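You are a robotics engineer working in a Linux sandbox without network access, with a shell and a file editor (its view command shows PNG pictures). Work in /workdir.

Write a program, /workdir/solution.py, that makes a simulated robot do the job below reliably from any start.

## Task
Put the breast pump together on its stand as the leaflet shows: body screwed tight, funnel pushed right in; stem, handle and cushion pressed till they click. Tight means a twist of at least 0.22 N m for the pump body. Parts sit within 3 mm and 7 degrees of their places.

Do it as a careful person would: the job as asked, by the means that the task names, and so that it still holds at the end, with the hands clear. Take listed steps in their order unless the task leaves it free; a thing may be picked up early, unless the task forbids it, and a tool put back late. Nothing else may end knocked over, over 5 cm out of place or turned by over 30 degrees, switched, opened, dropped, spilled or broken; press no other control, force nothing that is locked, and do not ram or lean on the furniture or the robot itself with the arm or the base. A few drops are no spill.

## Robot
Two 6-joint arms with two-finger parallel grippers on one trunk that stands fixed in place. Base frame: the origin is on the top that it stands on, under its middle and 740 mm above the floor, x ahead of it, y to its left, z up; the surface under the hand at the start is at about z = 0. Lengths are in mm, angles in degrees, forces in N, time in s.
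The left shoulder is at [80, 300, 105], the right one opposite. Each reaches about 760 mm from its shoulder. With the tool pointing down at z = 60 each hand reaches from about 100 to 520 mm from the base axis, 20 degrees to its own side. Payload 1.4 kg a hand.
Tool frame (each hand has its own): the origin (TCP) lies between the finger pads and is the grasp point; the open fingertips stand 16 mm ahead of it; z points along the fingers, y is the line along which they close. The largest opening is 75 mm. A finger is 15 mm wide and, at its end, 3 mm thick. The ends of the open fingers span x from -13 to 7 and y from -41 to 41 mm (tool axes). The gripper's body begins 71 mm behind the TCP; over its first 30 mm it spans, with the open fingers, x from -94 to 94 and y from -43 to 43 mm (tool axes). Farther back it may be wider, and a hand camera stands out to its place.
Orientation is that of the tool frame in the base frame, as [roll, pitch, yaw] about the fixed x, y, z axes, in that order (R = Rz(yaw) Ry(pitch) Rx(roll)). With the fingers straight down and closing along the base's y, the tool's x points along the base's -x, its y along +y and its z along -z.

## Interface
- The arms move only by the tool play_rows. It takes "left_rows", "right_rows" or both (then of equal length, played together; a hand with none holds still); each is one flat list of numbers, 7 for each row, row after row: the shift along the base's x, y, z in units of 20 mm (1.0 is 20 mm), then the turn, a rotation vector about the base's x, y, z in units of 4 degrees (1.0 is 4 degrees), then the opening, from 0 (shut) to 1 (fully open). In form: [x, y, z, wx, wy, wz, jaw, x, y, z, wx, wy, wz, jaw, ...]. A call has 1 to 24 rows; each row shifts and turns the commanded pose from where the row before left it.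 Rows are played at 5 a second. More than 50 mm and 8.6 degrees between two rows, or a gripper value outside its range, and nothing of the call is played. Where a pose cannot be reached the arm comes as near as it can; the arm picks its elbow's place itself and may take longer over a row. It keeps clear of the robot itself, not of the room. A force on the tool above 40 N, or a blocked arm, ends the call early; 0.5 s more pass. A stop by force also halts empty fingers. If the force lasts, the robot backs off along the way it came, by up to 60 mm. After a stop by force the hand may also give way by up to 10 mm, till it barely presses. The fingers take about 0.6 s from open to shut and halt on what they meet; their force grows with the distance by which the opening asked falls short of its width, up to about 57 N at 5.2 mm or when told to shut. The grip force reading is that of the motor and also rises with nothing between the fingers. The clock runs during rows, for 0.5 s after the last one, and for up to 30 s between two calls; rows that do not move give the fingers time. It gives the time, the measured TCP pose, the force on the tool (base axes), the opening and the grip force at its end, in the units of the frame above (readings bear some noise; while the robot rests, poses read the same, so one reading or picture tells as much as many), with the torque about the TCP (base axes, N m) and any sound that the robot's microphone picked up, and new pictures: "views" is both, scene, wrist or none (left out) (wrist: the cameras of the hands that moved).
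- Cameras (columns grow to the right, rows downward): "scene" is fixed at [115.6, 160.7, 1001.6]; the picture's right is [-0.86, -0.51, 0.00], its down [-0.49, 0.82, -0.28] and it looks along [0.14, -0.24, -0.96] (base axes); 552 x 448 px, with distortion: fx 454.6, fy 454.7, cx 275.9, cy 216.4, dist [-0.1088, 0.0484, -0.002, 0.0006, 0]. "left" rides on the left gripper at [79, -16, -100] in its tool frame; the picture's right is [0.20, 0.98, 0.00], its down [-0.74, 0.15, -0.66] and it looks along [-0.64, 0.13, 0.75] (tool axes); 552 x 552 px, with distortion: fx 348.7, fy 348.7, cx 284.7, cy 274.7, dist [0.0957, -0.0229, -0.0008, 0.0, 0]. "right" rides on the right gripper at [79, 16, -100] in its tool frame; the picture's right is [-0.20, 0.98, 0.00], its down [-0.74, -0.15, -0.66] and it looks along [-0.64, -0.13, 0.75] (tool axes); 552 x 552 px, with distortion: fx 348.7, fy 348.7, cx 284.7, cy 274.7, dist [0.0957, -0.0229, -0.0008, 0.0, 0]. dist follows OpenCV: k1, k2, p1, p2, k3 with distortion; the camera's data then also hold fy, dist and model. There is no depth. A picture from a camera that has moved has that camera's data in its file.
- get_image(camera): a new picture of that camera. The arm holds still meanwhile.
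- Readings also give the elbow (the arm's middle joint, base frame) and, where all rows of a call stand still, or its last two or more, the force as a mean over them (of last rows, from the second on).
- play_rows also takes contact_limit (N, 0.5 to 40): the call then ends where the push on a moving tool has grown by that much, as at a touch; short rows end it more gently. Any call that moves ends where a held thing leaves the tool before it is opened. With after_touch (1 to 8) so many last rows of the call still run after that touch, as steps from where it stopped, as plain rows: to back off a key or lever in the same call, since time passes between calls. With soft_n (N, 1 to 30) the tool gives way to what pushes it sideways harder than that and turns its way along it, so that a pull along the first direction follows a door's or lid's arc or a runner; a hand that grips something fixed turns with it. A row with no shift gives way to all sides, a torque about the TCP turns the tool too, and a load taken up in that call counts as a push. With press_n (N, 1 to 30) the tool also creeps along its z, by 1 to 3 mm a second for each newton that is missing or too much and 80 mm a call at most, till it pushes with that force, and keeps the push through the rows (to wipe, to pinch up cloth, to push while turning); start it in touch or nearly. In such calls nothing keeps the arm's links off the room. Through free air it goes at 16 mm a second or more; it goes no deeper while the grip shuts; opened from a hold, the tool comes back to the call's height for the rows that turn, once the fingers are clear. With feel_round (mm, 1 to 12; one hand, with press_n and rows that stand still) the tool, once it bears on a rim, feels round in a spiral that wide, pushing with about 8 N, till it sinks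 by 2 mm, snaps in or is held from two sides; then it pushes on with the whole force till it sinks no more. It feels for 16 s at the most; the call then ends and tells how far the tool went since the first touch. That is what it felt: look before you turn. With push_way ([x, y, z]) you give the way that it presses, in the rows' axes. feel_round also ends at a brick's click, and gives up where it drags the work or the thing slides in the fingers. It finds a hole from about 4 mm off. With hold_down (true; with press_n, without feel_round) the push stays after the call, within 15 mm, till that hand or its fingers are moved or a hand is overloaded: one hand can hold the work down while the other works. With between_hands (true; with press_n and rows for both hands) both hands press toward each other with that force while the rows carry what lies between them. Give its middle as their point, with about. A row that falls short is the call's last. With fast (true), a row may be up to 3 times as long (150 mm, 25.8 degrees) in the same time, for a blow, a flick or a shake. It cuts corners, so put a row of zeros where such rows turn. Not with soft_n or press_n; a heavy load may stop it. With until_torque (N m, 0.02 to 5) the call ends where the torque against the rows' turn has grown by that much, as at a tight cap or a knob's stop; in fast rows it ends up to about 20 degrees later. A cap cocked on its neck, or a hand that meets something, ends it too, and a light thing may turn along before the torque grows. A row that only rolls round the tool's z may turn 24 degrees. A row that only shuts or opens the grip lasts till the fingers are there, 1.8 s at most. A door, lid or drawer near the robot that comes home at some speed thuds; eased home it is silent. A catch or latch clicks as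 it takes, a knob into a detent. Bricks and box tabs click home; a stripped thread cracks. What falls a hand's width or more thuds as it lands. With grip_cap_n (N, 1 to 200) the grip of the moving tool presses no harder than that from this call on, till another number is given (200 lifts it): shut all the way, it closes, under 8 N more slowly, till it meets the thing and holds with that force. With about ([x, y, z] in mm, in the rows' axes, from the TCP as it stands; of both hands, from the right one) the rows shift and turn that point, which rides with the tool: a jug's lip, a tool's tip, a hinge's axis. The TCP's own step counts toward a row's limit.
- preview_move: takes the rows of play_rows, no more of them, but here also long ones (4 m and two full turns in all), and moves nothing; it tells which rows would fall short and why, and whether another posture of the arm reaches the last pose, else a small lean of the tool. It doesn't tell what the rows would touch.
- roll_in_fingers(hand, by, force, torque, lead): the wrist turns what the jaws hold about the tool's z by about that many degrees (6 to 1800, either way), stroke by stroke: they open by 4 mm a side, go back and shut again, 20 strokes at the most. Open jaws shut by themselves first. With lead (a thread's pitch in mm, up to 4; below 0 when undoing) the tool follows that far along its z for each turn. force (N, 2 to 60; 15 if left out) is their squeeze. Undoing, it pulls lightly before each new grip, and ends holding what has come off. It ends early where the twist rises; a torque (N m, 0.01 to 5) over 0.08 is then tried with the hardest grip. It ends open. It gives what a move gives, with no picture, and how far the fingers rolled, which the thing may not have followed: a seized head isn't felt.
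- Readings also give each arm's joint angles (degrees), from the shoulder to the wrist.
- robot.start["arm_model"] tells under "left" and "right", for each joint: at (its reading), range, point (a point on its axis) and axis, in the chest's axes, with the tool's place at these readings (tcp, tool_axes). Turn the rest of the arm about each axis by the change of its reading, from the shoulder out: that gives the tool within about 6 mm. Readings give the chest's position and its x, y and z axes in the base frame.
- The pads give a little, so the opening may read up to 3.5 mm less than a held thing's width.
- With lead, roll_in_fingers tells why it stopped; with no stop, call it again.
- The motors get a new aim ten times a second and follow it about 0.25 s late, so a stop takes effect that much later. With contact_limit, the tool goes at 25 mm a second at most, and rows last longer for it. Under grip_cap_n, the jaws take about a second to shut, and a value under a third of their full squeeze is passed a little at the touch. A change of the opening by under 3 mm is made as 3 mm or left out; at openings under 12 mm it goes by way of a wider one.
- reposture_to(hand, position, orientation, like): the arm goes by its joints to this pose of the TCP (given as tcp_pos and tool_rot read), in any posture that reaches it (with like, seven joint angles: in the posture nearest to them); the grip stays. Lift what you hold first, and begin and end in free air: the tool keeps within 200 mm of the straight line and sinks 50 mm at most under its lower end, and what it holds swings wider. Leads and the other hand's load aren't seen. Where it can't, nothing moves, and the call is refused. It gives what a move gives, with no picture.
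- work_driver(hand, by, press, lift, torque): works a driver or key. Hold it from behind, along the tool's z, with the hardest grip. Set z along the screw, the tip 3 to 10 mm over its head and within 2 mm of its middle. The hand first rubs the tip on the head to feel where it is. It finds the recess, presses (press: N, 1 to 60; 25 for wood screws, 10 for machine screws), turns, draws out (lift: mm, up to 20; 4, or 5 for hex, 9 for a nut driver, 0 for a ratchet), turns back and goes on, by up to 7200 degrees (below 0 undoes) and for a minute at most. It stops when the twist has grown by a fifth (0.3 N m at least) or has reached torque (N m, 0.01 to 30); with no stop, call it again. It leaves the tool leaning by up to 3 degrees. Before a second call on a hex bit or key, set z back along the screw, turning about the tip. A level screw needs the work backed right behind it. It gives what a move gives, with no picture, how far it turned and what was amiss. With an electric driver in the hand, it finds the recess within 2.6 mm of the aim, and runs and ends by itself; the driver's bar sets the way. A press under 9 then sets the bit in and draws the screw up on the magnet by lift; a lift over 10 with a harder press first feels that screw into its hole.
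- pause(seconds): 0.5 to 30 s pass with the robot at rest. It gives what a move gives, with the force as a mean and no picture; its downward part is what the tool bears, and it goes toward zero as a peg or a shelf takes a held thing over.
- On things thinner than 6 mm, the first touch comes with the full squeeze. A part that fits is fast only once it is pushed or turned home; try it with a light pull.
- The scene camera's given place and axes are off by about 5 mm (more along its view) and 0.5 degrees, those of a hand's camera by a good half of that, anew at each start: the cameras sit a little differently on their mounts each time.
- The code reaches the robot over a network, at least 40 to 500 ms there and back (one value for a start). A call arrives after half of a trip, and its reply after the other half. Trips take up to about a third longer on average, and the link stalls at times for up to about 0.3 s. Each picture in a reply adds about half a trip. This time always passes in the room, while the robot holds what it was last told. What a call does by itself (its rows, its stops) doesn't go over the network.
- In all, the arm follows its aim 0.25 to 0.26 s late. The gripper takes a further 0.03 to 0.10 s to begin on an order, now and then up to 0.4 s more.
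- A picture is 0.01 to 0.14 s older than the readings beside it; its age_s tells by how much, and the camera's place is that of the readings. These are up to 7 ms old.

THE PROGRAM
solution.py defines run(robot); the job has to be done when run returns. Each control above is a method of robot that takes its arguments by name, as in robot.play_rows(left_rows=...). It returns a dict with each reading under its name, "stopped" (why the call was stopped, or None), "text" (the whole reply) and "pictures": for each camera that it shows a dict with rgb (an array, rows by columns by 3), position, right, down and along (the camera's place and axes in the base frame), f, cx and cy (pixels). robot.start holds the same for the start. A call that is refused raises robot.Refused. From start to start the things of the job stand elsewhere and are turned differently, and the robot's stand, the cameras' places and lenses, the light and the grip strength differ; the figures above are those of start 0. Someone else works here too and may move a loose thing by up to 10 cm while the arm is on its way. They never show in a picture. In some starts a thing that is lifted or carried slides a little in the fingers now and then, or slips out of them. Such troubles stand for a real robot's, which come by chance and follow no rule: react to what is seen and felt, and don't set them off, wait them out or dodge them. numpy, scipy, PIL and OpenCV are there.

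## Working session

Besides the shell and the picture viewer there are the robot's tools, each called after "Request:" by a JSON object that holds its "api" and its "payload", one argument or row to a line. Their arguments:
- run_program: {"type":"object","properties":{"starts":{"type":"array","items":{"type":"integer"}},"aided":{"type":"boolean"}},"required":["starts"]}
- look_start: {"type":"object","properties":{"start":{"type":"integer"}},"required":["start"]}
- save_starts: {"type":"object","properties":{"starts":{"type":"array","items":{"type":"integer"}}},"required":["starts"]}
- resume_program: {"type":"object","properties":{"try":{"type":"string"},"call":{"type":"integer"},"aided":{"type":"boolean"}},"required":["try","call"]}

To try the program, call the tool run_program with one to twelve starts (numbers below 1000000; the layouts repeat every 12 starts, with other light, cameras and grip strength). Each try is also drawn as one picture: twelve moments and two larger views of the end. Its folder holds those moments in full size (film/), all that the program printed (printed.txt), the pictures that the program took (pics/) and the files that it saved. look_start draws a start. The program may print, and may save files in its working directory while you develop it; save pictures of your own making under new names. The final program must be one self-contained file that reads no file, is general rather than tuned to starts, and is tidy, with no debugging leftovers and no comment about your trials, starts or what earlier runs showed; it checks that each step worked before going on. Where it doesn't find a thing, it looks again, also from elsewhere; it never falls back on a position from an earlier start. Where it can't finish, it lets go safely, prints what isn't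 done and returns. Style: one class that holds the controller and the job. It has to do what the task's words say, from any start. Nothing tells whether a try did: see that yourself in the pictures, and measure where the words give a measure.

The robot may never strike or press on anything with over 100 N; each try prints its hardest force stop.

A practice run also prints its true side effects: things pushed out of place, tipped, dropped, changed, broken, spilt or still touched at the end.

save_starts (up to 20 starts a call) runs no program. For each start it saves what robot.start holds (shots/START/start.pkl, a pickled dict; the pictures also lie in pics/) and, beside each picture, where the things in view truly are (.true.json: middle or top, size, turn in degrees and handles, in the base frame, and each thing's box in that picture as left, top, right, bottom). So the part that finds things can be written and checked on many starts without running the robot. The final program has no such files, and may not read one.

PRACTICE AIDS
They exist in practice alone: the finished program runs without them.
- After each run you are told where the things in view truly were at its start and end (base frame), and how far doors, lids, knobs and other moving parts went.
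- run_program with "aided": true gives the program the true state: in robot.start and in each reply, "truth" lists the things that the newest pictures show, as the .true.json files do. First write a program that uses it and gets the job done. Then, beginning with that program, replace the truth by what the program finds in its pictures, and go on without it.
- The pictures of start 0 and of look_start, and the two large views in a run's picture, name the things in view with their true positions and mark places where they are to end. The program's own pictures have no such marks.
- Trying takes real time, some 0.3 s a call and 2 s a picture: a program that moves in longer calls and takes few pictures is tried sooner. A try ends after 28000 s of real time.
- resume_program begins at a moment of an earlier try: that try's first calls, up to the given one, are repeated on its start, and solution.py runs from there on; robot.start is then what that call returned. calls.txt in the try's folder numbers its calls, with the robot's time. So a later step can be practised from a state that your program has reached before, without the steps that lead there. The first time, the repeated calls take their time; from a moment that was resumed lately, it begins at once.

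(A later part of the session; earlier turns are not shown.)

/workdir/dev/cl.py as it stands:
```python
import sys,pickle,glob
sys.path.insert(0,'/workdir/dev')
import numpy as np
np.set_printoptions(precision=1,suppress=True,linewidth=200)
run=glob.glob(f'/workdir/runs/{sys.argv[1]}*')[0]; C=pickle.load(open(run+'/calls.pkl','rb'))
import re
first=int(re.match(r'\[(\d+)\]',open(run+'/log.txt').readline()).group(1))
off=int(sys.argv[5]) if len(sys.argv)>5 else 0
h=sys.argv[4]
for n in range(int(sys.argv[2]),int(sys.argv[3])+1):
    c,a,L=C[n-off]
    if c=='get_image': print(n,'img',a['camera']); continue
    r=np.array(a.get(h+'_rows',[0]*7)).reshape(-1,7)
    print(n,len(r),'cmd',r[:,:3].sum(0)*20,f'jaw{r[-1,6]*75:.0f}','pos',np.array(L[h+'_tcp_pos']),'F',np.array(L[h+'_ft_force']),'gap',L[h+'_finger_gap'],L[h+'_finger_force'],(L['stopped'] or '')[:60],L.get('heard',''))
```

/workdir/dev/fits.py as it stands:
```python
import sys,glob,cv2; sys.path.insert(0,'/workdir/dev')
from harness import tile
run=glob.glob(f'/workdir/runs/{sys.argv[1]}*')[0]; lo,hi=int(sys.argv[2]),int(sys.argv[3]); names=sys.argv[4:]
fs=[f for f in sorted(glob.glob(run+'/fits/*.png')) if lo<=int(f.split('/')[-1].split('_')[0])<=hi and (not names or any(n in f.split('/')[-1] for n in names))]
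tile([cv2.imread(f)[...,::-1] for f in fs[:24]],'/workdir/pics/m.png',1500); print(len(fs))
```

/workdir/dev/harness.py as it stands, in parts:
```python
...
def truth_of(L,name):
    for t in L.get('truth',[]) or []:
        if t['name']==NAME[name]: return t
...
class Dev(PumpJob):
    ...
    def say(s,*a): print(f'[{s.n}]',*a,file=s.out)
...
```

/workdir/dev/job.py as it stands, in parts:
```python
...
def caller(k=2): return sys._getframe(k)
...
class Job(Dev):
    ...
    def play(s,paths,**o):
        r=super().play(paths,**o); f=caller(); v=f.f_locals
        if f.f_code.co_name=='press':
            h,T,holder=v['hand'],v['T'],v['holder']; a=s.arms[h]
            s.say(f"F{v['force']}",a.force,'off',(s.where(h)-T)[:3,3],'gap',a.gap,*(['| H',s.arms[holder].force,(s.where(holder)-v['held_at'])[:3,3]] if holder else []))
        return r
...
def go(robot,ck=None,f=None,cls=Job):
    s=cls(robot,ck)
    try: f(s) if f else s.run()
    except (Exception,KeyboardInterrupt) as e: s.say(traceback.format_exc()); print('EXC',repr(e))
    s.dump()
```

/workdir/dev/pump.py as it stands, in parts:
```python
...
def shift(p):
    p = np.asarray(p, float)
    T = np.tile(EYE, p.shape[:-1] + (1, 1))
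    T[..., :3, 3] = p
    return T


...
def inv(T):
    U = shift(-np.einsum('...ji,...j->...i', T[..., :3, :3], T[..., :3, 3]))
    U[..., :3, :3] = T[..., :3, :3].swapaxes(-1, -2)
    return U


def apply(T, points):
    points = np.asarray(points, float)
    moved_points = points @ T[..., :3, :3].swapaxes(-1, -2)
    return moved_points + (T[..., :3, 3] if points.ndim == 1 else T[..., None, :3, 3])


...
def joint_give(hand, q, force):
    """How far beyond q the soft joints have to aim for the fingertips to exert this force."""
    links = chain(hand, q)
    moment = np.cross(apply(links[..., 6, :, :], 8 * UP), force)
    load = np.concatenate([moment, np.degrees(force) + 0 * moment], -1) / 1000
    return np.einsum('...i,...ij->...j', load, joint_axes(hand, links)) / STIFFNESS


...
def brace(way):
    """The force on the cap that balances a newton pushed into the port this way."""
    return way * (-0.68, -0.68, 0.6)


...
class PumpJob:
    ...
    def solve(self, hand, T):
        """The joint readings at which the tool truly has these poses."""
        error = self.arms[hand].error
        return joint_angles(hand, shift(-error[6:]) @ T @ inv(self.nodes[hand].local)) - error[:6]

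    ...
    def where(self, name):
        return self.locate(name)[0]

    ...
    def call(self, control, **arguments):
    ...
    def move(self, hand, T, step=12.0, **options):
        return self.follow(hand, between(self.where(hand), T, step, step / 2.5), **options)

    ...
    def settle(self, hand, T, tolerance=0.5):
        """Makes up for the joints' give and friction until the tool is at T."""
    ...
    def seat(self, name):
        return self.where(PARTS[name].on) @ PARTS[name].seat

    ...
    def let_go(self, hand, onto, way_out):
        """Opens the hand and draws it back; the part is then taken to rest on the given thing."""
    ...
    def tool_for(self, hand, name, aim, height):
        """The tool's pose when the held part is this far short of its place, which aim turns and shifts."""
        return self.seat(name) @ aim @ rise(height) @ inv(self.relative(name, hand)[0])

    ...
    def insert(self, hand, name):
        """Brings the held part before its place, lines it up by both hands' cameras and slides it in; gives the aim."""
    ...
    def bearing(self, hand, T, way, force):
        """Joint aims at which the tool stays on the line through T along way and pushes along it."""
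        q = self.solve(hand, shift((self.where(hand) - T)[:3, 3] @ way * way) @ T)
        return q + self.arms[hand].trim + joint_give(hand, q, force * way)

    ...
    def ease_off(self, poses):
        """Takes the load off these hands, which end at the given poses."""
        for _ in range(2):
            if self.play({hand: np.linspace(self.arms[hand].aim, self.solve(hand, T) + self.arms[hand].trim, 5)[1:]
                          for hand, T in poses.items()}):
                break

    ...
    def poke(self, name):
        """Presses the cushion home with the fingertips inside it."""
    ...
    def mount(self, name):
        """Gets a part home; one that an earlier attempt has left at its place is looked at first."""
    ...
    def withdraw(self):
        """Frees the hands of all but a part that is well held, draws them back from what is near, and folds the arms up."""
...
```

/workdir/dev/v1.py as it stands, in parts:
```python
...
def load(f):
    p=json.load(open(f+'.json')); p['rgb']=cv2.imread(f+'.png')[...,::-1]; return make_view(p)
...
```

View /workdir/pics/m.png

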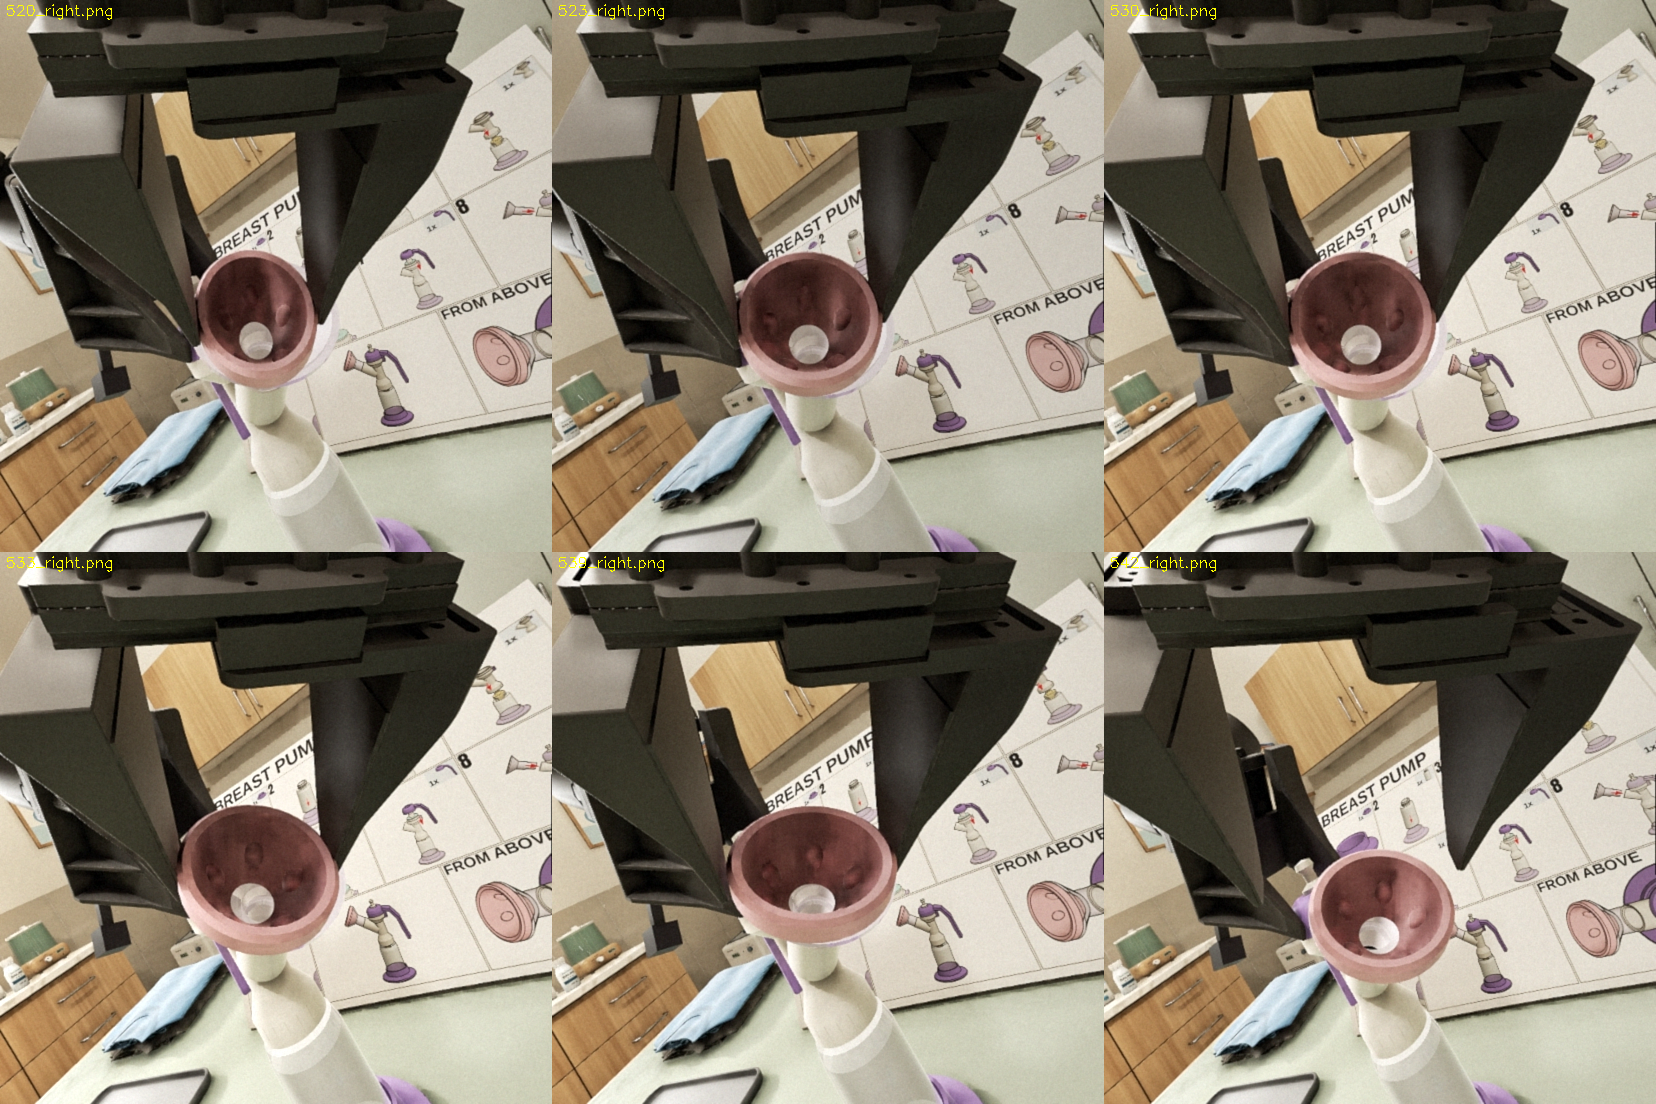

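```bash
cd /workdir; cat > dev/x1.py <<'X'
import sys; sys.path.insert(0,'/workdir/dev')
from job import *
def rel(s,tag,cam='right'):
    s.call('get_image',camera=cam)
    c,f=truth_of(s.last,'cushion'),truth_of(s.last,'funnel')
    if not(c and f): s.say('REL',tag,'unlisted'); return
    ax=s.where('funnel')[:3,2]; d=np.array(c['centre'],float)-f['centre']; hand=cam
    G=inv(s.where('funnel'))@s.where(hand); R=s.where(hand)[:3,:3]
    s.say('REL',tag,f'along {d@ax-29.5:.1f} across(tool xy)',((d-(d@ax)*ax)@R)[:2],'tilt',c['tilt'],f['tilt'],'gap',s.arms[hand].gap,'tip z',round(apply(G,(0,0,15.5))[2],1),'F',s.arms[hand].force,s.heard)
X
cat > solution.py <<'X'
import sys; sys.path.insert(0,'/workdir/dev')
from x1 import *
def f(s):
    hand='right'; T=s.where(hand); way=-s.seat('cushion')[:3,2]; s.heard=''
    holder,held_at=s.holder,s.where(s.holder)
    for force in (8,12,16,19,22,24,26,28,30):
        paths={hand:[s.bearing(hand,T,way,force)]*2}
        q=s.solve(holder,shift(0.3*force*brace(way))@held_at)
        paths[holder]=[q+s.arms[holder].trim+joint_give(holder,q,force*brace(way))]*2
        ok=s.play(paths); rel(s,f'F{force}')
        if s.heard or not ok: break
    s.ease_off({hand:T,holder:held_at}); s.let_go(hand,'funnel',-30*way); rel(s,'free')
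def run(robot): go(robot, ck='/workdir/runs/053_start77/ck468.pkl', f=f)
X
```

```text
(no output)
```

Request:
{"api": "resume_program", "payload": {
  "try": "053_start77",
  "call": 468,
  "aided": true
}}

```text
start 77: the program ran to its end; ended at 844 s after 22 calls; force stops 0; side effects: pump body is still touched; pump handle is still touched; picture: runs/054_start77/film.png
truly, at the start (base frame, mm): pump stand middle [390.0, -48.0, 12.0], turned -74.0 degrees; milk collecting bottle middle [405.0, 180.0, 52.0], turned -90.0 degrees; duckbill valve middle [291.0, 150.0, 23.0], turned 12.0 degrees; pump diaphragm middle [314.0, -174.0, 15.0], turned -55.0 degrees; pump funnel middle [357.0, -300.0, 39.0], turned -84.0 degrees; pump body middle [395.0, 285.0, 51.0], turned -90.0 degrees; pull stem middle [286.0, -364.0, 21.0], turned -84.0 degrees; pump handle middle [427.0, -365.0, 56.0], turned -84.0 degrees; funnel cushion middle [354.0, -403.0, 19.0], turned -84.0 degrees; blue drying tray middle [357.0, -352.0, 53.0], turned -84.0 degrees; grey drying tray middle [350.0, 240.0, 16.0], turned -90.0 degrees; folded blue t-shirt middle [594.0, 344.0, 30.0], turned 91.0 degrees; folded grey t-shirt middle [598.0, 351.0, 10.0], turned 89.0 degrees; yellow whale t-shirt middle [604.0, -447.0, 33.0], its own corners (two of the hem, then the upper outer ends) [[692.0, -412.0, 13.0], [610.0, -407.0, 2.0], [527.0, -379.0, 4.0], [639.0, -539.0, 1.0]], the middle of its top edge [523.0, -485.0, 6.0], 21% lying open; breast pump leaflet middle [607.0, -82.0, 133.0], turned -90.0 degrees
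truly, at the end (base frame, mm): pump stand middle [389.0, -46.0, 12.0], turned -77.0 degrees; milk collecting bottle middle [389.0, -46.0, 53.0], turned 111.0 degrees; pump funnel middle [358.0, -89.0, 165.0], turned -46.0 degrees; pump body middle [383.0, -55.0, 136.0], turned 52.0 degrees; pull stem middle [390.0, -48.0, 202.0], turned -45.0 degrees; pump handle middle [403.0, -30.0, 145.0], turned 51.0 degrees; funnel cushion middle [343.0, -110.0, 181.0], turned -35.0 degrees; breast pump leaflet middle [607.0, -82.0, 133.0], turned -90.0 degrees; blue drying tray middle [358.0, -354.0, 53.0], turned -84.0 degrees; grey drying tray middle [350.0, 240.0, 16.0], turned -90.0 degrees
```

```bash
cd /workdir; grep -E "REL|in cushion|CHECK|  !|Error" runs/054_start77/log.txt | cut -c1-200; ls runs/054_start77/pics | grep png | tr '\n' ' '
```

```text
[470] REL F8 along -0.3 across(tool xy) [0.6 3.8] tilt 54 54 gap 45.1 tip z 71.0 F [-2.5 -3.9  1. ] 
[472] REL F12 along -0.3 across(tool xy) [0.6 3.8] tilt 54 54 gap 45.1 tip z 70.5 F [-4.6 -5.4  3.7] 
[474] REL F16 along -0.3 across(tool xy) [0.6 3.8] tilt 55 55 gap 45.1 tip z 70.3 F [-3.5 -8.   6.7] 
[476] REL F19 along -0.3 across(tool xy) [0.6 3.8] tilt 55 54 gap 45.1 tip z 69.8 F [-7.4 -8.8  5.1] 
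[478] REL F22 along -0.5 across(tool xy) [1.1 5.1] tilt 54 54 gap 45.1 tip z 68.6 F [ -5.8 -10.9   8.5] 
[480] REL F24 along 0.2 across(tool xy) [1.3 4.4] tilt 54 54 gap 45.1 tip z 67.7 F [ -6.6 -11.   10.3] 
[482] REL F26 along -0.0 across(tool xy) [1.8 5.7] tilt 54 54 gap 45.1 tip z 66.8 F [ -6.9 -11.1  11.8] 
[484] REL F28 along 0.1 across(tool xy) [0.4 5.5] tilt 54 54 gap 45.1 tip z 65.0 F [ -8.7 -13.2   8.8] 
[486] REL F30 along 0.1 across(tool xy) [0.4 5.5] tilt 54 53 gap 45.1 tip z 64.1 F [-10.4 -14.3   9.8] 
[490] REL free along 0.8 across(tool xy) [ 1.9 -0.5] tilt 57 57 gap 74.9 tip z 102.1 F [-0.7  1.  -1.7] 
522_right.png 524_right.png 526_right.png 528_right.png 530_right.png 533_right.png 535_right.png 537_right.png 539_right.png 541_right.png 545_right.png 
```

```bash
cd /workdir; cat > solution.py <<'X'
import sys; sys.path.insert(0,'/workdir/dev')
from x1 import *
def f(s):
    hand='right'; T=s.where(hand); way=-s.seat('cushion')[:3,2]; s.heard=''
    holder,held_at=s.holder,s.where(s.holder)
    T=T@shift((0,-3.8,-1)); s.move(hand,T,1); s.settle(hand,T); rel(s,'centred')
    for force in (4,8,12,16,19,22,24,26,28,30):
        paths={hand:[s.bearing(hand,T,way,force)]*2}
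        q=s.solve(holder,shift(0.3*force*brace(way))@held_at)
        paths[holder]=[q+s.arms[holder].trim+joint_give(holder,q,force*brace(way))]*2
        ok=s.play(paths); rel(s,f'F{force}')
        if s.heard or not ok: break
    s.ease_off({hand:T,holder:held_at}); s.let_go(hand,'funnel',-30*way); rel(s,'free')
def run(robot): go(robot, ck='/workdir/runs/053_start77/ck468.pkl', f=f)
X
```

```text
(no output)
```

Request:
{"api": "resume_program", "payload": {
  "try": "053_start77",
  "call": 468,
  "aided": true
}}

```text
start 77: the program ran to its end; ended at 850 s after 28 calls; force stops 0; side effects: pump body is still touched; pump handle is still touched; picture: runs/055_start77/film.png
truly, at the start (base frame, mm): pump stand middle [390.0, -48.0, 12.0], turned -74.0 degrees; milk collecting bottle middle [405.0, 180.0, 52.0], turned -90.0 degrees; duckbill valve middle [291.0, 150.0, 23.0], turned 12.0 degrees; pump diaphragm middle [314.0, -174.0, 15.0], turned -55.0 degrees; pump funnel middle [357.0, -300.0, 39.0], turned -84.0 degrees; pump body middle [395.0, 285.0, 51.0], turned -90.0 degrees; pull stem middle [286.0, -364.0, 21.0], turned -84.0 degrees; pump handle middle [427.0, -365.0, 56.0], turned -84.0 degrees; funnel cushion middle [354.0, -403.0, 19.0], turned -84.0 degrees; blue drying tray middle [357.0, -352.0, 53.0], turned -84.0 degrees; grey drying tray middle [350.0, 240.0, 16.0], turned -90.0 degrees; folded blue t-shirt middle [594.0, 344.0, 30.0], turned 91.0 degrees; folded grey t-shirt middle [598.0, 351.0, 10.0], turned 89.0 degrees; yellow whale t-shirt middle [604.0, -447.0, 33.0], its own corners (two of the hem, then the upper outer ends) [[692.0, -412.0, 13.0], [610.0, -407.0, 2.0], [527.0, -379.0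, 4.0], [639.0, -539.0, 1.0]], the middle of its top edge [523.0, -485.0, 6.0], 21% lying open; breast pump leaflet middle [607.0, -82.0, 133.0], turned -90.0 degrees
truly, at the end (base frame, mm): pump stand middle [389.0, -46.0, 12.0], turned -77.0 degrees; milk collecting bottle middle [389.0, -46.0, 53.0], turned 111.0 degrees; pump funnel middle [357.0, -88.0, 164.0], turned -52.0 degrees; pump body middle [383.0, -55.0, 136.0], turned 53.0 degrees; pull stem middle [390.0, -47.0, 202.0], turned -45.0 degrees; pump handle middle [403.0, -30.0, 145.0], turned 51.0 degrees; funnel cushion middle [341.0, -109.0, 180.0], turned -36.0 degrees; breast pump leaflet middle [607.0, -82.0, 133.0], turned -90.0 degrees; blue drying tray middle [358.0, -354.0, 53.0], turned -84.0 degrees; grey drying tray middle [350.0, 240.0, 16.0], turned -90.0 degrees
```

```bash
cd /workdir; grep -E "REL|in cushion|CHECK|  !|Error" runs/055_start77/log.txt | cut -c1-200
```

```text
[472] REL centred along 1.1 across(tool xy) [0.9 2.4] tilt 55 55 gap 45.1 tip z 73.1 F [-1.9 -0.1 -0.7] 
[474] REL F4 along 1.7 across(tool xy) [1.  1.6] tilt 55 55 gap 45.1 tip z 72.9 F [-0.3 -0.6  3. ] 
[476] REL F8 along 1.3 across(tool xy) [0.4 1.1] tilt 55 55 gap 45.1 tip z 72.1 F [-3.9 -3.   2.2] 
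[478] REL F12 along 1.1 across(tool xy) [0.9 2.4] tilt 55 55 gap 45.1 tip z 71.0 F [-2.  -4.8  6. ] 
[480] REL F16 along 1.7 across(tool xy) [1.  1.6] tilt 55 55 gap 45.1 tip z 69.9 F [-4.4 -8.5  7.2] 
[482] REL F19 along 1.1 across(tool xy) [0.9 2.4] tilt 55 55 gap 45.1 tip z 69.2 F [-6.8 -9.9  8.4] 
[484] REL F22 along 1.5 across(tool xy) [1.6 2.9] tilt 55 55 gap 45.1 tip z 68.1 F [ -6.6 -10.7  10.2] 
[486] REL F24 along 0.5 across(tool xy) [1.6 2. ] tilt 55 55 gap 45.6 tip z 66.7 F [ -8.2 -11.    8.3] 
[488] REL F26 along 1.2 across(tool xy) [1.8 1.2] tilt 55 55 gap 45.6 tip z 65.7 F [ -7.6 -12.2  10.9] 
[490] REL F28 along 1.0 across(tool xy) [2.3 2.5] tilt 55 55 gap 45.4 tip z 64.6 F [ -9.2 -13.9  10.7] 
[492] REL F30 along 0.4 across(tool xy) [0.8 3.1] tilt 55 55 gap 45.4 tip z 64.1 F [ -9.  -16.   14.3] 
[496] REL free along 1.3 across(tool xy) [2.6 0.1] tilt 58 58 gap 74.9 tip z 102.1 F [ 0.5  0.9 -1.7] 
```

```bash
cd /workdir; cat > solution.py <<'X'
import sys; sys.path.insert(0,'/workdir/dev')
from x1 import *
class E(Job):
    def play(s,paths,**o):
        r=super().play(paths,**o); f=caller()
        if f.f_code.co_name=='press': rel(s,f"F{f.f_locals['force']}")
        return r
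def f(s):
    hand='right'; T=s.where(hand); way=-s.seat('cushion')[:3,2]; s.heard=''
    s.let_go(hand,'funnel',-30*way); rel(s,'free'); s.poke('cushion'); rel(s,'poked')
def run(robot): go(robot, ck='/workdir/runs/053_start77/ck468.pkl', f=f, cls=E)
X
```

```text
(no output)
```

Request:
{"api": "resume_program", "payload": {
  "try": "053_start77",
  "call": 468,
  "aided": true
}}

```text
start 77: the program ran to its end; ended at 825 s after 2 calls; force stops 0; side effects: pump cushion on the floor; pump body is still touched; pump handle is still touched; picture: runs/056_start77/film.png
truly, at the start (base frame, mm): pump stand middle [390.0, -48.0, 12.0], turned -74.0 degrees; milk collecting bottle middle [405.0, 180.0, 52.0], turned -90.0 degrees; duckbill valve middle [291.0, 150.0, 23.0], turned 12.0 degrees; pump diaphragm middle [314.0, -174.0, 15.0], turned -55.0 degrees; pump funnel middle [357.0, -300.0, 39.0], turned -84.0 degrees; pump body middle [395.0, 285.0, 51.0], turned -90.0 degrees; pull stem middle [286.0, -364.0, 21.0], turned -84.0 degrees; pump handle middle [427.0, -365.0, 56.0], turned -84.0 degrees; funnel cushion middle [354.0, -403.0, 19.0], turned -84.0 degrees; blue drying tray middle [357.0, -352.0, 53.0], turned -84.0 degrees; grey drying tray middle [350.0, 240.0, 16.0], turned -90.0 degrees; folded blue t-shirt middle [594.0, 344.0, 30.0], turned 91.0 degrees; folded grey t-shirt middle [598.0, 351.0, 10.0], turned 89.0 degrees; yellow whale t-shirt middle [604.0, -447.0, 33.0], its own corners (two of the hem, then the upper outer ends) [[692.0, -412.0, 13.0], [610.0, -407.0, 2.0], [527.0, -379.0, 4.0], [639.0, -539.0, 1.0]], the middle of its top edge [523.0, -485.0, 6.0], 21% lying open; breast pump leaflet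 middle [607.0, -82.0, 133.0], turned -90.0 degrees
truly, at the end (base frame, mm): pump stand middle [389.0, -46.0, 12.0], turned -76.0 degrees; milk collecting bottle middle [389.0, -46.0, 53.0], turned 115.0 degrees; pump funnel middle [360.0, -90.0, 164.0], turned -50.0 degrees; pump body middle [383.0, -55.0, 136.0], turned 56.0 degrees; pull stem middle [390.0, -47.0, 202.0], turned -41.0 degrees; pump handle middle [402.0, -29.0, 145.0], turned 55.0 degrees; funnel cushion middle [124.0, 88.0, 24.0], turned -178.0 degrees; breast pump leaflet middle [607.0, -82.0, 133.0], turned -90.0 degrees; blue drying tray middle [358.0, -354.0, 53.0], turned -84.0 degrees; grey drying tray middle [350.0, 240.0, 16.0], turned -90.0 degrees
trouble: the cushion has got away
EXC Trouble('the cushion has got away')
```

```bash
cd /workdir; grep -E "REL|in cushion|CHECK|  !|Error" runs/056_start77/log.txt | cut -c1-200
```

```text
[470]   ! play_rows None ['heard: thud']
```

```bash
cd /workdir; cat >> dev/x1.py <<'X'
class E(Job):
    def let_go(s,hand,onto,way_out):
        s.hnd=hand; rel(s,'held',hand); super().let_go(hand,onto,way_out); rel(s,'free',hand)
    def press(s,hand,*a):
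        rel(s,'before press',hand); super().press(hand,*a); rel(s,'after press',hand)
    def slide_in(s,hand,name,aim,cameras):
        ok=super().slide_in(hand,name,aim,cameras); rel(s,'slid',hand)
        s.move(hand,s.tool_for(hand,name,aim,0),2); s.settle(hand,s.tool_for(hand,name,aim,-2.5))
        return ok
X
cat > solution.py <<'X'
import sys; sys.path.insert(0,'/workdir/dev')
from x1 import *
PARTS['cushion'].push=0; PARTS['cushion'].short=6
def f(s): s.mount('cushion'); s.withdraw()
def run(robot): go(robot, ck='/workdir/runs/052_start77/ck424.pkl', f=f, cls=E)
X
```

```text
(no output)
```

Request:
{"api": "resume_program", "payload": {
  "try": "052_start77",
  "call": 424,
  "aided": true
}}

```text
start 77: the program ran to its end; ended at 861 s after 66 calls; force stops 0; side effects: none; picture: runs/057_start77/film.png
truly, at the start (base frame, mm): pump stand middle [390.0, -48.0, 12.0], turned -74.0 degrees; milk collecting bottle middle [405.0, 180.0, 52.0], turned -90.0 degrees; duckbill valve middle [291.0, 150.0, 23.0], turned 12.0 degrees; pump diaphragm middle [314.0, -174.0, 15.0], turned -55.0 degrees; pump funnel middle [357.0, -300.0, 39.0], turned -84.0 degrees; pump body middle [395.0, 285.0, 51.0], turned -90.0 degrees; pull stem middle [286.0, -364.0, 21.0], turned -84.0 degrees; pump handle middle [427.0, -365.0, 56.0], turned -84.0 degrees; funnel cushion middle [354.0, -403.0, 19.0], turned -84.0 degrees; blue drying tray middle [357.0, -352.0, 53.0], turned -84.0 degrees; grey drying tray middle [350.0, 240.0, 16.0], turned -90.0 degrees; folded blue t-shirt middle [594.0, 344.0, 30.0], turned 91.0 degrees; folded grey t-shirt middle [598.0, 351.0, 10.0], turned 89.0 degrees; yellow whale t-shirt middle [604.0,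 -447.0, 33.0], its own corners (two of the hem, then the upper outer ends) [[692.0, -412.0, 13.0], [610.0, -407.0, 2.0], [527.0, -379.0, 4.0], [639.0, -539.0, 1.0]], the middle of its top edge [523.0, -485.0, 6.0], 21% lying open; breast pump leaflet middle [607.0, -82.0, 133.0], turned -90.0 degrees
truly, at the end (base frame, mm): pump stand middle [389.0, -46.0, 12.0], turned -76.0 degrees; milk collecting bottle middle [389.0, -46.0, 53.0], turned 115.0 degrees; pump funnel middle [360.0, -90.0, 164.0], turned -49.0 degrees; pump body middle [383.0, -54.0, 136.0], turned 57.0 degrees; pull stem middle [389.0, -45.0, 202.0], turned -38.0 degrees; pump handle middle [401.0, -28.0, 145.0], turned 55.0 degrees; funnel cushion middle [346.0, -110.0, 180.0], turned -172.0 degrees; blue drying tray middle [358.0, -354.0, 53.0], turned -84.0 degrees; grey drying tray middle [350.0, 240.0, 16.0], turned -90.0 degrees; folded blue t-shirt middle [594.0, 344.0, 30.0], turned 91.0 degrees; folded grey t-shirt middle [598.0, 351.0, 10.0], turned 89.0 degrees; yellow whale t-shirt middle [604.0, -447.0, 33.0], its own corners (two of the hem, then the upper outer ends) [[692.0, -412.0, 13.0], [610.0, -407.0, 2.0], [527.0, -379.0, 4.0], [639.0, -539.0, 1.0]], the middle of its top edge [523.0, -485.0, 6.0], 21% lying open
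```

```bash
cd /workdir; grep -E "REL|in cushion|CHECK|  !|Error|TROUBLE" runs/057_start77/log.txt | cut -c1-200; grep -B1 snap runs/057_start77/log.txt | head -1; grep "CHECKPOINT mount funnel" runs/052_start7[0-8]/log.txt
```

```text
[450] in cushion 6 [0.5 5.9 0.5] F [-0.5 -1.6  1.8] gap 45.1
[451] REL slid along 6.9 across(tool xy) [-0.3 -0.1] tilt 53 55 gap 45.1 tip z 77.3 F [-0.5 -1.6  1.8] 
[457] REL held along 0.9 across(tool xy) [0.6 0. ] tilt 56 56 gap 45.1 tip z 68.6 F [-3.8 -1.7  0.6] 
[460] REL free along 1.6 across(tool xy) [ 0.7 -0.7] tilt 57 58 gap 74.9 tip z 97.7 F [ 0.7  1.7 -2.1] 
[475] REL before press along 1.4 across(tool xy) [1.  0.8] tilt 57 57 gap 33.4 tip z 71.9 F [-0.4 -0.4  0. ] 
[481]   ! play_rows None ['heard: snap']
[482] REL after press along 0.5 across(tool xy) [-0.1 -0.5] tilt 56 56 gap 32.6 tip z 67.3 F [-3.2 -5.7  5.7] snap
[480] F12 [-3.  -3.3  4. ] off [ 0.1  1.7 -3.2] gap 33.1 | H [4.6 2.7 5.8] [-3.2 -3.1 -0.4]
runs/052_start70/log.txt:[454] CHECKPOINT mount funnel cpu 50
runs/052_start71/log.txt:[454] CHECKPOINT mount funnel cpu 53
runs/052_start72/log.txt:[447] CHECKPOINT mount funnel cpu 54
runs/052_start74/log.txt:[424] CHECKPOINT mount funnel cpu 61
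runs/052_start75/log.txt:[465] CHECKPOINT mount funnel cpu 63
runs/052_start76/log.txt:[416] CHECKPOINT mount funnel cpu 50
runs/052_start77/log.txt:[424] CHECKPOINT mount funnel cpu 57
runs/052_start78/log.txt:[439] CHECKPOINT mount funnel cpu 54
```

```bash
cd /workdir; ls runs/052_start79/pics | grep png | sed -n 14,34p | tr '\n' ' '; python3 dev/fits.py 052_start79 61 86 valve; python3 dev/cl.py 052_start79 81 90 left
```

```text
042_right.png 046_left.png 047_right.png 052_left.png 053_scene.png 054_scene.png 059_left.png 062_left.png 065_scene.png 071_right.png 076_left.png 079_left.png 082_left.png 087_left.png 091_left.png 094_right.png 098_left.png 099_right.png 105_left.png 106_right.png 114_left.png 9
81 2 cmd [-0.3 -0.2 -1.9] jaw0 pos [264.7 185.3 143.9] F [-0.4  1.8  0.1] gap 11.2 10.7  
82 2 cmd [0.4 0.5 0.3] jaw0 pos [264.7 185.2 143.9] F [-0.1  1.9 -1.1] gap 11.2 10.3  
83 2 cmd [0.4 0.5 0.3] jaw0 pos [265.2 186.5 144.5] F [-0.8  0.8 -2.6] gap 11.2 10.4  
84 7 cmd [ -0.1   0.  -10. ] jaw0 pos [266.5 186.5 133.9] F [ 0.6 -1.6  0.4] gap 11.2 10.6  
85 img left
86 img right
87 10 cmd [  0.3   0.8 -16. ] jaw0 pos [267.3 186.8 128.3] F [ 0.5 -1.7  1.8] gap 11.2 10.7  
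88 6 cmd [-0.3 -0.2 26. ] jaw0 pos [265.5 186.  152.1] F [-0.6  1.7 -2. ] gap 11.2 10.9  
89 2 cmd [0.6 0.2 4. ] jaw0 pos [266.7 185.6 156.5] F [-2.5  2.6 -3.2] gap 11.2 10.3  
90 2 cmd [-0.7  0.9 -6.9] jaw0 pos [265.7 187.  150. ] F [ 0.2  0.8 -0.4] gap 11.2 10.7  
```

View /workdir/pics/m.png

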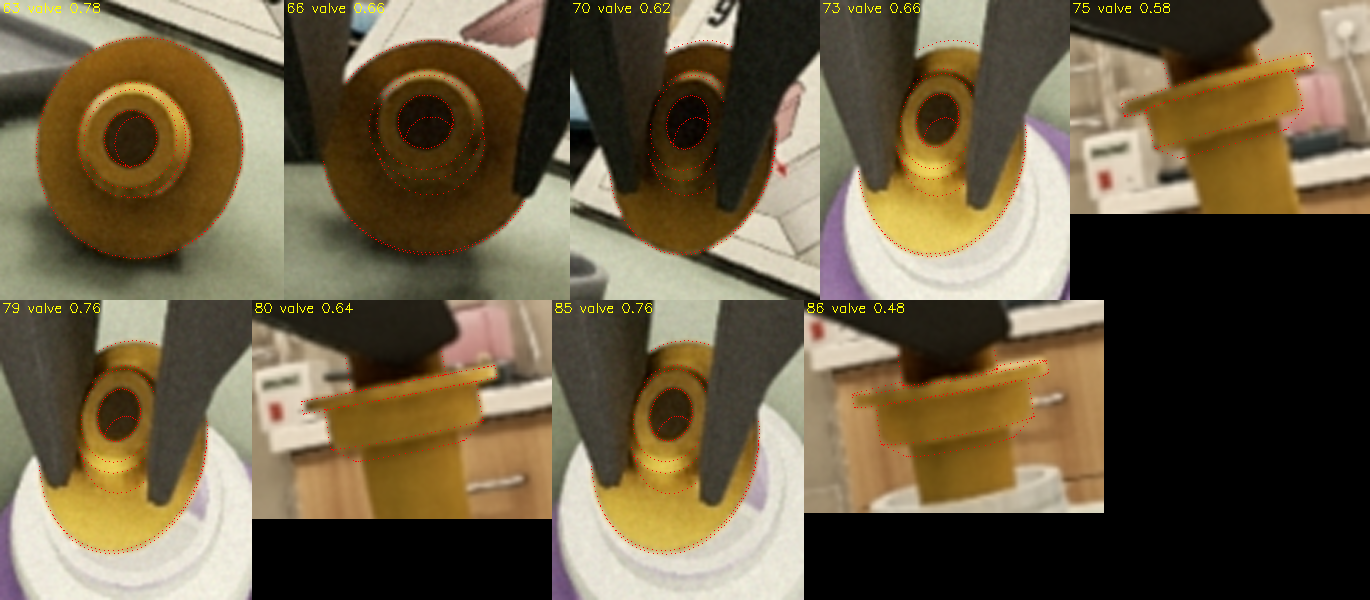

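```bash
cd /workdir; for d in runs/045_* runs/052_*; do echo -n "$(basename $d | cut -c10-) "; grep -E "GRASP valve" $d/log.txt | tail -1 | awk '{printf "lean %s ", $8}'; for p in bottle:0 valve:0 body:6 diaphragm:0 stem:1.5 handle:1.5 funnel:18; do n=${p%:*}; g=${p#*:}; echo -n "| ${n:0:2} "; grep -E "in $n $g " $d/log.txt | head -7 | tr -d '[]' | awk '{printf "%s ", $6}'; done; echo; done; grep -E "in valve" runs/052_start79/log.txt | head -24 | cut -c1-80; grep -E "left valve q|right bottle q" runs/052_start79/log.txt | sed -n '8,40p' | sed -E 's/.* (valve|bottle) .* e(\[.*\]).*/\1\2/' | tr '\n' ' '
```

```text
56 lean 14 | bo | va | bo 6. | di | st 0.7 | ha 1.5 | fu 19.4 
57 lean 14 | bo | va | bo 6.4 | di | st 1.4 | ha 2.4 | fu 18.4 
58 lean 14 | bo | va | bo 6.7 | di | st 1.3 | ha 16.4 1.1 | fu 25.4 25.1 18.3 
59 lean 14 | bo | va | bo 5.8 | di | st 1.4 | ha 2. | fu 18.6 
60 lean 28 | bo | va | bo 6.5 | di | st 1.3 | ha 2. | fu 18. 
61 | bo | va | bo | di | st | ha | fu 
62 lean 21 | bo | va | bo 6.7 | di | st 1.3 | ha 1.9 | fu 18.9 
63 lean 14 | bo | va | bo 5.9 | di | st 1.6 | ha 2. | fu 17.7 
64 lean 7 | bo | va | bo 6.7 | di | st 1. | ha 1.5 | fu 
65 lean 21 | bo | va | bo 6. | di | st 1.9 | ha 1.4 | fu 19.2 
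66 lean 7 | bo | va | bo 5.4 | di | st 1.9 | ha 2.6 | fu 18.2 
67 lean 7 | bo | va | bo 6.4 | di | st 2.3 | ha 2.1 15.6 1.9 | fu 
68 lean 14 | bo | va | bo 6.1 | di | st 1.4 | ha | fu 
69 lean 14 | bo | va | bo 6.6 | di | st 1.1 | ha 1.8 | fu 17.2 
70 lean 14 | bo | va | bo 7.2 | di | st 0.7 | ha 1.9 | fu 18.2 
71 lean 14 | bo | va | bo 7.3 | di | st 2.3 | ha 1.1 | fu 18.3 
72 lean 28 | bo | va | bo 6.2 | di | st 1.4 | ha 1.8 | fu 18.6 
73 lean 21 | bo | va | bo 6.1 | di | st | ha | fu 
74 lean 28 | bo | va | bo 6.3 | di | st 1.5 | ha 2. | fu 17.3 
75 lean 14 | bo | va | bo 6. | di | st 10.4 9.4 2.1 | ha 2.1 | fu 19.1 
76 lean 7 | bo | va | bo 6.3 | di | st 1.3 | ha 1.7 | fu 18.3 
77 lean 21 | bo | va | bo 6.3 | di | st 0.9 | ha 2. | fu 18.9 
78 lean 7 | bo | va | bo 6.7 | di | st 1.1 | ha 1.6 | fu 23.2 17.7 
79 lean 21 | bo | va | bo | di | st | ha | fu 
[86] in valve 16 [ 0.9 15.5  0.1] F [ 0.6 -1.6  0.4] gap 11.2
[87] in valve 0.0 [ 1.8 10.   0.7] F [ 0.5 -1.7  1.8] gap 11.2
[100] in valve 16 [ 0.7 16.6  0.5] F [ 1.6 -1.1  0.8] gap 11.2
[101] in valve 0.0 [ 1.6 10.8  0.7] F [ 1.  -1.9  3.2] gap 11.2
[122] in valve 16 [ 0.4 25.6  0.1] F [ 1.1 -0.8  0.6] gap 11.2
[143] in valve 16 [ 2.  24.6  0. ] F [-0.2 -0.7  1.3] gap 11.2
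[164] in valve 16 [ 2.7 25.2  0.2] F [ 1.2 -0.3  0.4] gap 11.2
[185] in valve 16 [ 2.  23.7  0.3] F [ 1.1 -0.8  0.8] gap 11.2
[215] in valve 16 [ 1.2 23.2  0.3] F [ 1.1 -1.2  1.6] gap 11.2
[236] in valve 16 [ 1.6 23.7  0.5] F [ 1.  -1.6  1.7] gap 11.2
[257] in valve 16 [ 2.3 24.1  0.3] F [ 0.4 -0.1  1. ] gap 11.2
[278] in valve 16 [ 3.1 23.4  0.4] F [ 1.7 -1.   0.3] gap 11.2
[299] in valve 16 [ 4.8 21.8  0.3] F [ 1.3 -0.1 -0.6] gap 11.2
[320] in valve 16 [ 1.1 21.2  0.6] F [ 1.2 -1.2  0.2] gap 11.2
[350] in valve 16 [ 2.9 22.1  0.3] F [ 0.3 -0.7  1.2] gap 11.2
[371] in valve 16 [ 2.6 21.3  0.5] F [ 0.6 -1.7  1. ] gap 11.2
[392] in valve 16 [ 3.2 19.8  0.9] F [-1.2  2.4 -1.9] gap 11.2
[413] in valve 16 [ 5.9 21.   0.5] F [ 1.7 -1.4  1.5] gap 11.2
[434] in valve 16 [ 6.2 19.2  0.8] F [ 1.1 -0.5  1.3] gap 11.2
[455] in valve 16 [ 3.5 19.4  0.8] F [ 1.2 -0.6  0.7] gap 11.2
[485] in valve 16 [ 3.3 19.4  0.7] F [ 1.2 -2.   1.3] gap 11.2
[506] in valve 16 [ 3.9 18.1  0.8] F [ 1.  -2.   1.9] gap 11.2
[507] in valve 0.0 [2.9 5.7 0.3] F [ 2.3 -0.5  2. ] gap 11.2
[528] in valve 16 [ 3.8 21.2  0.8] F [ 0.3 -1.1  1.2] gap 11.2
bottle[ 1.   1.2 -0.2] bottle[ 0.7  0.9 -0.1] bottle[ 0.7  1.  -0.1] bottle[ 0.9  1.5 -0.2] bottle[ 0.5  1.  -0.2] bottle[ 0.7  1.2 -0.1] bottle[ 0.6  1.  -0.1] bottle[ 1.   1.6 -0.2] bottle[ 0.5  0.9 -0.1] bottle[ 0.7  0.9 -0.1] bottle[ 0.8  1.1 -0.2] bottle[ 1.1  1.4 -0.2] bottle[ 0.9  0.8 -0.2] bottle[ 1.   1.3 -0.2] bottle[ 0.7  0.9 -0.2] bottle[ 0.9  1.2 -0.2] bottle[ 1.1  1.4 -0.2] bottle[ 0.5  0.7 -0.2] bottle[ 1.2  1.5 -0.2] bottle[ 0.6  0.7 -0.2] bottle[ 0.5  0.9 -0.2] bottle[ 1.1  1.4 -0.2] bottle[ 0.9  1.  -0.2] bottle[ 1.   1.  -0.2] bottle[ 1.2  1.4 -0.2] bottle[ 1.   0.8 -0.2] bottle[ 1.1  1.6 -0.2] bottle[ 1.   1.2 -0.2] bottle[ 0.9  0.9 -0.2] bottle[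 1.2  1.4 -0.2] bottle[ 0.8  0.8 -0.2] bottle[ 1.1  1.6 -0.2] bottle[ 0.8  1.  -0.2] 
```

```bash
cd /workdir; python3 - <<'X'
import pickle,numpy as np
np.set_printoptions(precision=1,suppress=True,linewidth=200)
C=pickle.load(open('runs/052_start79/calls.pkl','rb'))
for n in list(range(76,92))+list(range(100,125)):
    c,a,L=C[n]
    if c=='get_image': continue
    r=np.array(a.get('left_rows',[0]*7)).reshape(-1,7)
    print(n,'cmd',r[:,:3].sum(0)*20,r[:,3:6].sum(0)*4,'pos',np.array(L['left_tcp_pos']),np.array(L['left_tool_rot']),'F',np.array(L['left_ft_force']),'T',L['left_wrist_torque'],np.array(L['left_joint angles'])[[0,1,3,4,5,6]])
X
```

```text
76 cmd [ 1.8  0.1 -8.7] [-1.8  4.8  0.5] pos [266.1 188.4 148.2] [-179.1  -15.5   24.8] F [-0.7  0.1  0.4] T [0.06, -0.02, 0.01] [  49.5  -17.3  118.    75.9  105.2 -106. ]
77 cmd [-0.5 -1.1 -2. ] [0.  0.1 0. ] pos [265.5 187.1 146.4] [-178.6  -15.4   24.6] F [-0.1  2.4 -2. ] T [-0.01, -0.03, -0.03] [  49.9  -16.7  118.    75.9  105.2 -105.6]
78 cmd [-0.1 -0.4 -0.2] [-0.2 -0.1  0.1] pos [265.8 186.1 146.4] [-178.5  -15.4   24.6] F [-0.6  2.  -0.6] T [-0.01, -0.02, -0.02] [  50.   -16.5  117.8   75.9  105.2 -105.6]
81 cmd [-0.3 -0.2 -1.9] [-0.3  0.1  0.8] pos [264.7 185.3 143.9] [-179.   -15.3   25.4] F [-0.4  1.8  0.1] T [0.0, 0.0, -0.02] [  50.3  -16.5  118.4   75.3  105.1 -104.5]
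82 cmd [0.4 0.5 0.3] [0.  0.1 0.1] pos [264.7 185.2 143.9] [-179.   -15.3   25.4] F [-0.1  1.9 -1.1] T [-0.02, 0.01, -0.06] [  50.3  -16.5  118.4   75.3  105.  -104.5]
83 cmd [0.4 0.5 0.3] [0.  0.1 0.1] pos [265.2 186.5 144.5] [-179.1  -15.    25.9] F [-0.8  0.8 -2.6] T [-0.05, -0.02, -0.05] [  49.8  -16.5  118.1   75.5  104.7 -104.5]
84 cmd [ -0.1   0.  -10. ] [ 0. -0.  0.] pos [266.5 186.5 133.9] [-179.   -14.9   26. ] F [ 0.6 -1.6  0.4] T [0.0, -0.03, 0.03] [  49.6  -16.3  120.4   73.1  104.7 -104.7]
87 cmd [  0.3   0.8 -16. ] [-0.2  0.3  0.3] pos [267.3 186.8 128.3] [-179.7  -14.7   26.3] F [ 0.5 -1.7  1.8] T [-0.03, -0.05, 0.0] [  49.   -16.7  121.8   71.4  104.3 -105.1]
88 cmd [-0.3 -0.2 26. ] [-0.1 -0.2  0. ] pos [265.5 186.  152.1] [-179.5  -14.7   26.2] F [-0.6  1.7 -2. ] T [-0.02, 0.01, -0.02] [  49.6  -16.6  116.3   77.1  104.3 -104.6]
89 cmd [0.6 0.2 4. ] [ 0.1  0.2 -0. ] pos [266.7 185.6 156.5] [-179.4  -14.6   26.3] F [-2.5  2.6 -3.2] T [0.0, -0.08, 0.06] [  49.3  -16.1  114.9   78.1  104.3 -104.7]
90 cmd [-0.7  0.9 -6.9] [ 0.3 -0.  -0.2] pos [265.7 187.  150. ] [-178.9  -14.8   26.1] F [ 0.2  0.8 -0.4] T [0.0, -0.02, 0.07] [  49.5  -16.2  116.6   77.   104.6 -104.5]
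91 cmd [-0.  -0.  -2.2] [-0.  -0.  -0.1] pos [266.  188.1 147.7] [-178.9  -14.8   25.9] F [ 0.2 -1.8  1. ] T [-0.01, 0.0, 0.02] [  49.3  -16.5  117.3   76.5  104.6 -105. ]
101 cmd [ -0.2   0.7 -16. ] [-0.2  0.2  0.1] pos [266.7 186.  129.1] [-179.4  -15.3   26.5] F [ 1.  -1.9  3.2] T [-0.02, -0.05, 0.03] [  49.8  -16.4  121.6   71.7  105.  -104. ]
102 cmd [ 0.1 -1.1 25.7] [ 0.2 -0.4  0.1] pos [266.3 187.1 152.9] [-179.3  -15.2   26.5] F [ 0.6  1.1 -2.1] T [-0.01, -0.02, 0.0] [  49.7  -16.5  116.2   77.2  105.  -104.2]
103 cmd [0.9 0.2 4.3] [-0.2  0.4 -0.1] pos [267.1 187.9 157.8] [-178.9  -15.1   26.4] F [-1.3  1.1 -0.8] T [0.0, -0.04, 0.0] [  49.4  -16.   114.8   78.5  104.9 -104.4]
104 cmd [-1.  -0.3 -2.7] [-0.1  0.2 -0.2] pos [265.6 187.4 155. ] [-179.1  -14.8   26.4] F [ 0.3 -0.7 -1.8] T [0.02, -0.03, 0.04] [  49.5  -16.3  115.5   78.   104.6 -104.3]
105 cmd [-0.  -0.2 -0.1] [ 0.   0.  -0.1] pos [265.6 187.4 155. ] [-179.1  -14.8   26.4] F [-0.2 -0.2 -1. ] T [0.07, -0.01, -0.03] [  49.5  -16.3  115.5   78.   104.6 -104.3]
106 cmd [-0.  -0.2 -0.1] [ 0.   0.  -0.1] pos [265.1 187.  155.7] [-179.1  -14.8   26.1] F [-0.4 -0.6 -0.9] T [-0.03, 0.03, 0.0] [  49.7  -16.4  115.4   78.1  104.6 -104.5]
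107 cmd [ 0.2  0.2 -0.3] [0.1 0.1 0.1] pos [265.3 187.2 155.7] [-179.1  -14.8   26.1] F [-0.2 -0.3  0.6] T [0.01, -0.02, 0.0] [  49.6  -16.4  115.4   78.1  104.6 -104.5]
108 cmd [ 0.1  0.1 -0.4] [0.1 0.1 0.1] pos [265.6 187.2 154.7] [-178.7  -14.7   26.1] F [-1.1  0.8 -1.3] T [0.01, -0.03, 0.01] [  49.5  -16.   115.3   78.2  104.6 -104.5]
109 cmd [-0.1  0.   0.5] [-0.1 -0.1 -0. ] pos [266.5 187.1 154.7] [-178.6  -14.7   26.1] F [-0.7  1.8 -1. ] T [0.01, -0.03, 0.03] [  49.4  -15.8  115.2   78.2  104.6 -104.6]
110 cmd [-0.4 -0.2  1. ] [-0.2 -0.2 -0. ] pos [265.9 186.2 155.7] [-179.   -14.9   26.1] F [ 1.9 -0.9  0.7] T [0.01, -0.03, 0.02] [  49.7  -16.1  115.2   78.1  104.6 -104.4]
113 cmd [ 0.7  0.3 -1.8] [-0.1 -0.2  0. ] pos [266.  186.2 154.3] [-179.   -14.8   26.1] F [ 1.7 -0.8  0.7] T [0.04, 0.03, -0.03] [  49.7  -16.1  115.5   77.9  104.6 -104.4]
114 cmd [0.3 0.4 0.5] [-0.  -0.1  0. ] pos [266.  187.2 154.5] [-179.4  -14.9   26.3] F [ 0.2 -2.5  0.7] T [-0.04, 0.01, 0.01] [  49.5  -16.5  115.9   77.6  104.6 -104.5]
115 cmd [ 0.2 -0.  -0.5] [ 0.2  0.1 -0. ] pos [266.1 186.8 154.4] [-179.4  -14.9   26.3] F [-0.5  0.5  0.6] T [-0.02, 0.02, 0.03] [  49.5  -16.5  115.8   77.5  104.6 -104.5]
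116 cmd [ 0.2  0.1 -0.4] [ 0.1  0.  -0. ] pos [266.8 187.2 154.2] [-179.4  -15.    26.3] F [-0.9 -0.9 -0.4] T [0.04, -0.02, 0.0] [  49.3  -16.5  115.8   77.4  104.6 -104.7]
117 cmd [-0.1 -0.3 -0.4] [ 0.1  0.1 -0. ] pos [266.9 187.5 153.4] [-179.   -14.8   26.3] F [-1.2  1.4 -1.1] T [0.0, 0.0, 0.0] [  49.2  -16.1  115.7   77.6  104.6 -104.7]
118 cmd [-0.2 -0.4  0.4] [-0.  -0.1 -0.1] pos [267.1 186.1 154.5] [-179.1  -14.8   26. ] F [-1.3  1.  -1.6] T [0.0, 0.02, 0.05] [  49.4  -16.1  115.5   77.6  104.6 -104.9]
119 cmd [-0.   0.1  0.6] [-0.1 -0.2  0.1] pos [267.1 186.1 154.5] [-179.2  -14.9   26.1] F [0.  0.2 0.4] T [-0.01, -0.01, -0.03] [  49.4  -16.1  115.5   77.6  104.6 -104.8]
120 cmd [ -0.3   0.3 -10. ] [0. 0. 0.] pos [266.  186.7 143.9] [-179.   -14.8   26. ] F [ 1.1 -0.8  0.6] T [0.01, 0.0, -0.02] [  49.5  -16.3  118.1   75.5  104.6 -104.7]
123 cmd [ 1.1 -1.3 20. ] [-0.2 -0.  -0.1] pos [267.1 185.  163.5] [-179.5  -14.9   26. ] F [ 0.7  1.2 -1.9] T [-0.06, -0.01, -0.02] [  49.6  -16.   113.4   79.3  104.6 -104.7]
124 cmd [-1.6  0.6 -6.1] [0.1 0.2 0.1] pos [265.6 185.1 158.1] [-179.4  -14.9   26. ] F [ 1.5 -0.9  1.6] T [0.02, 0.04, 0.0] [  49.9  -16.3  114.8   78.3  104.6 -104.5]
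```

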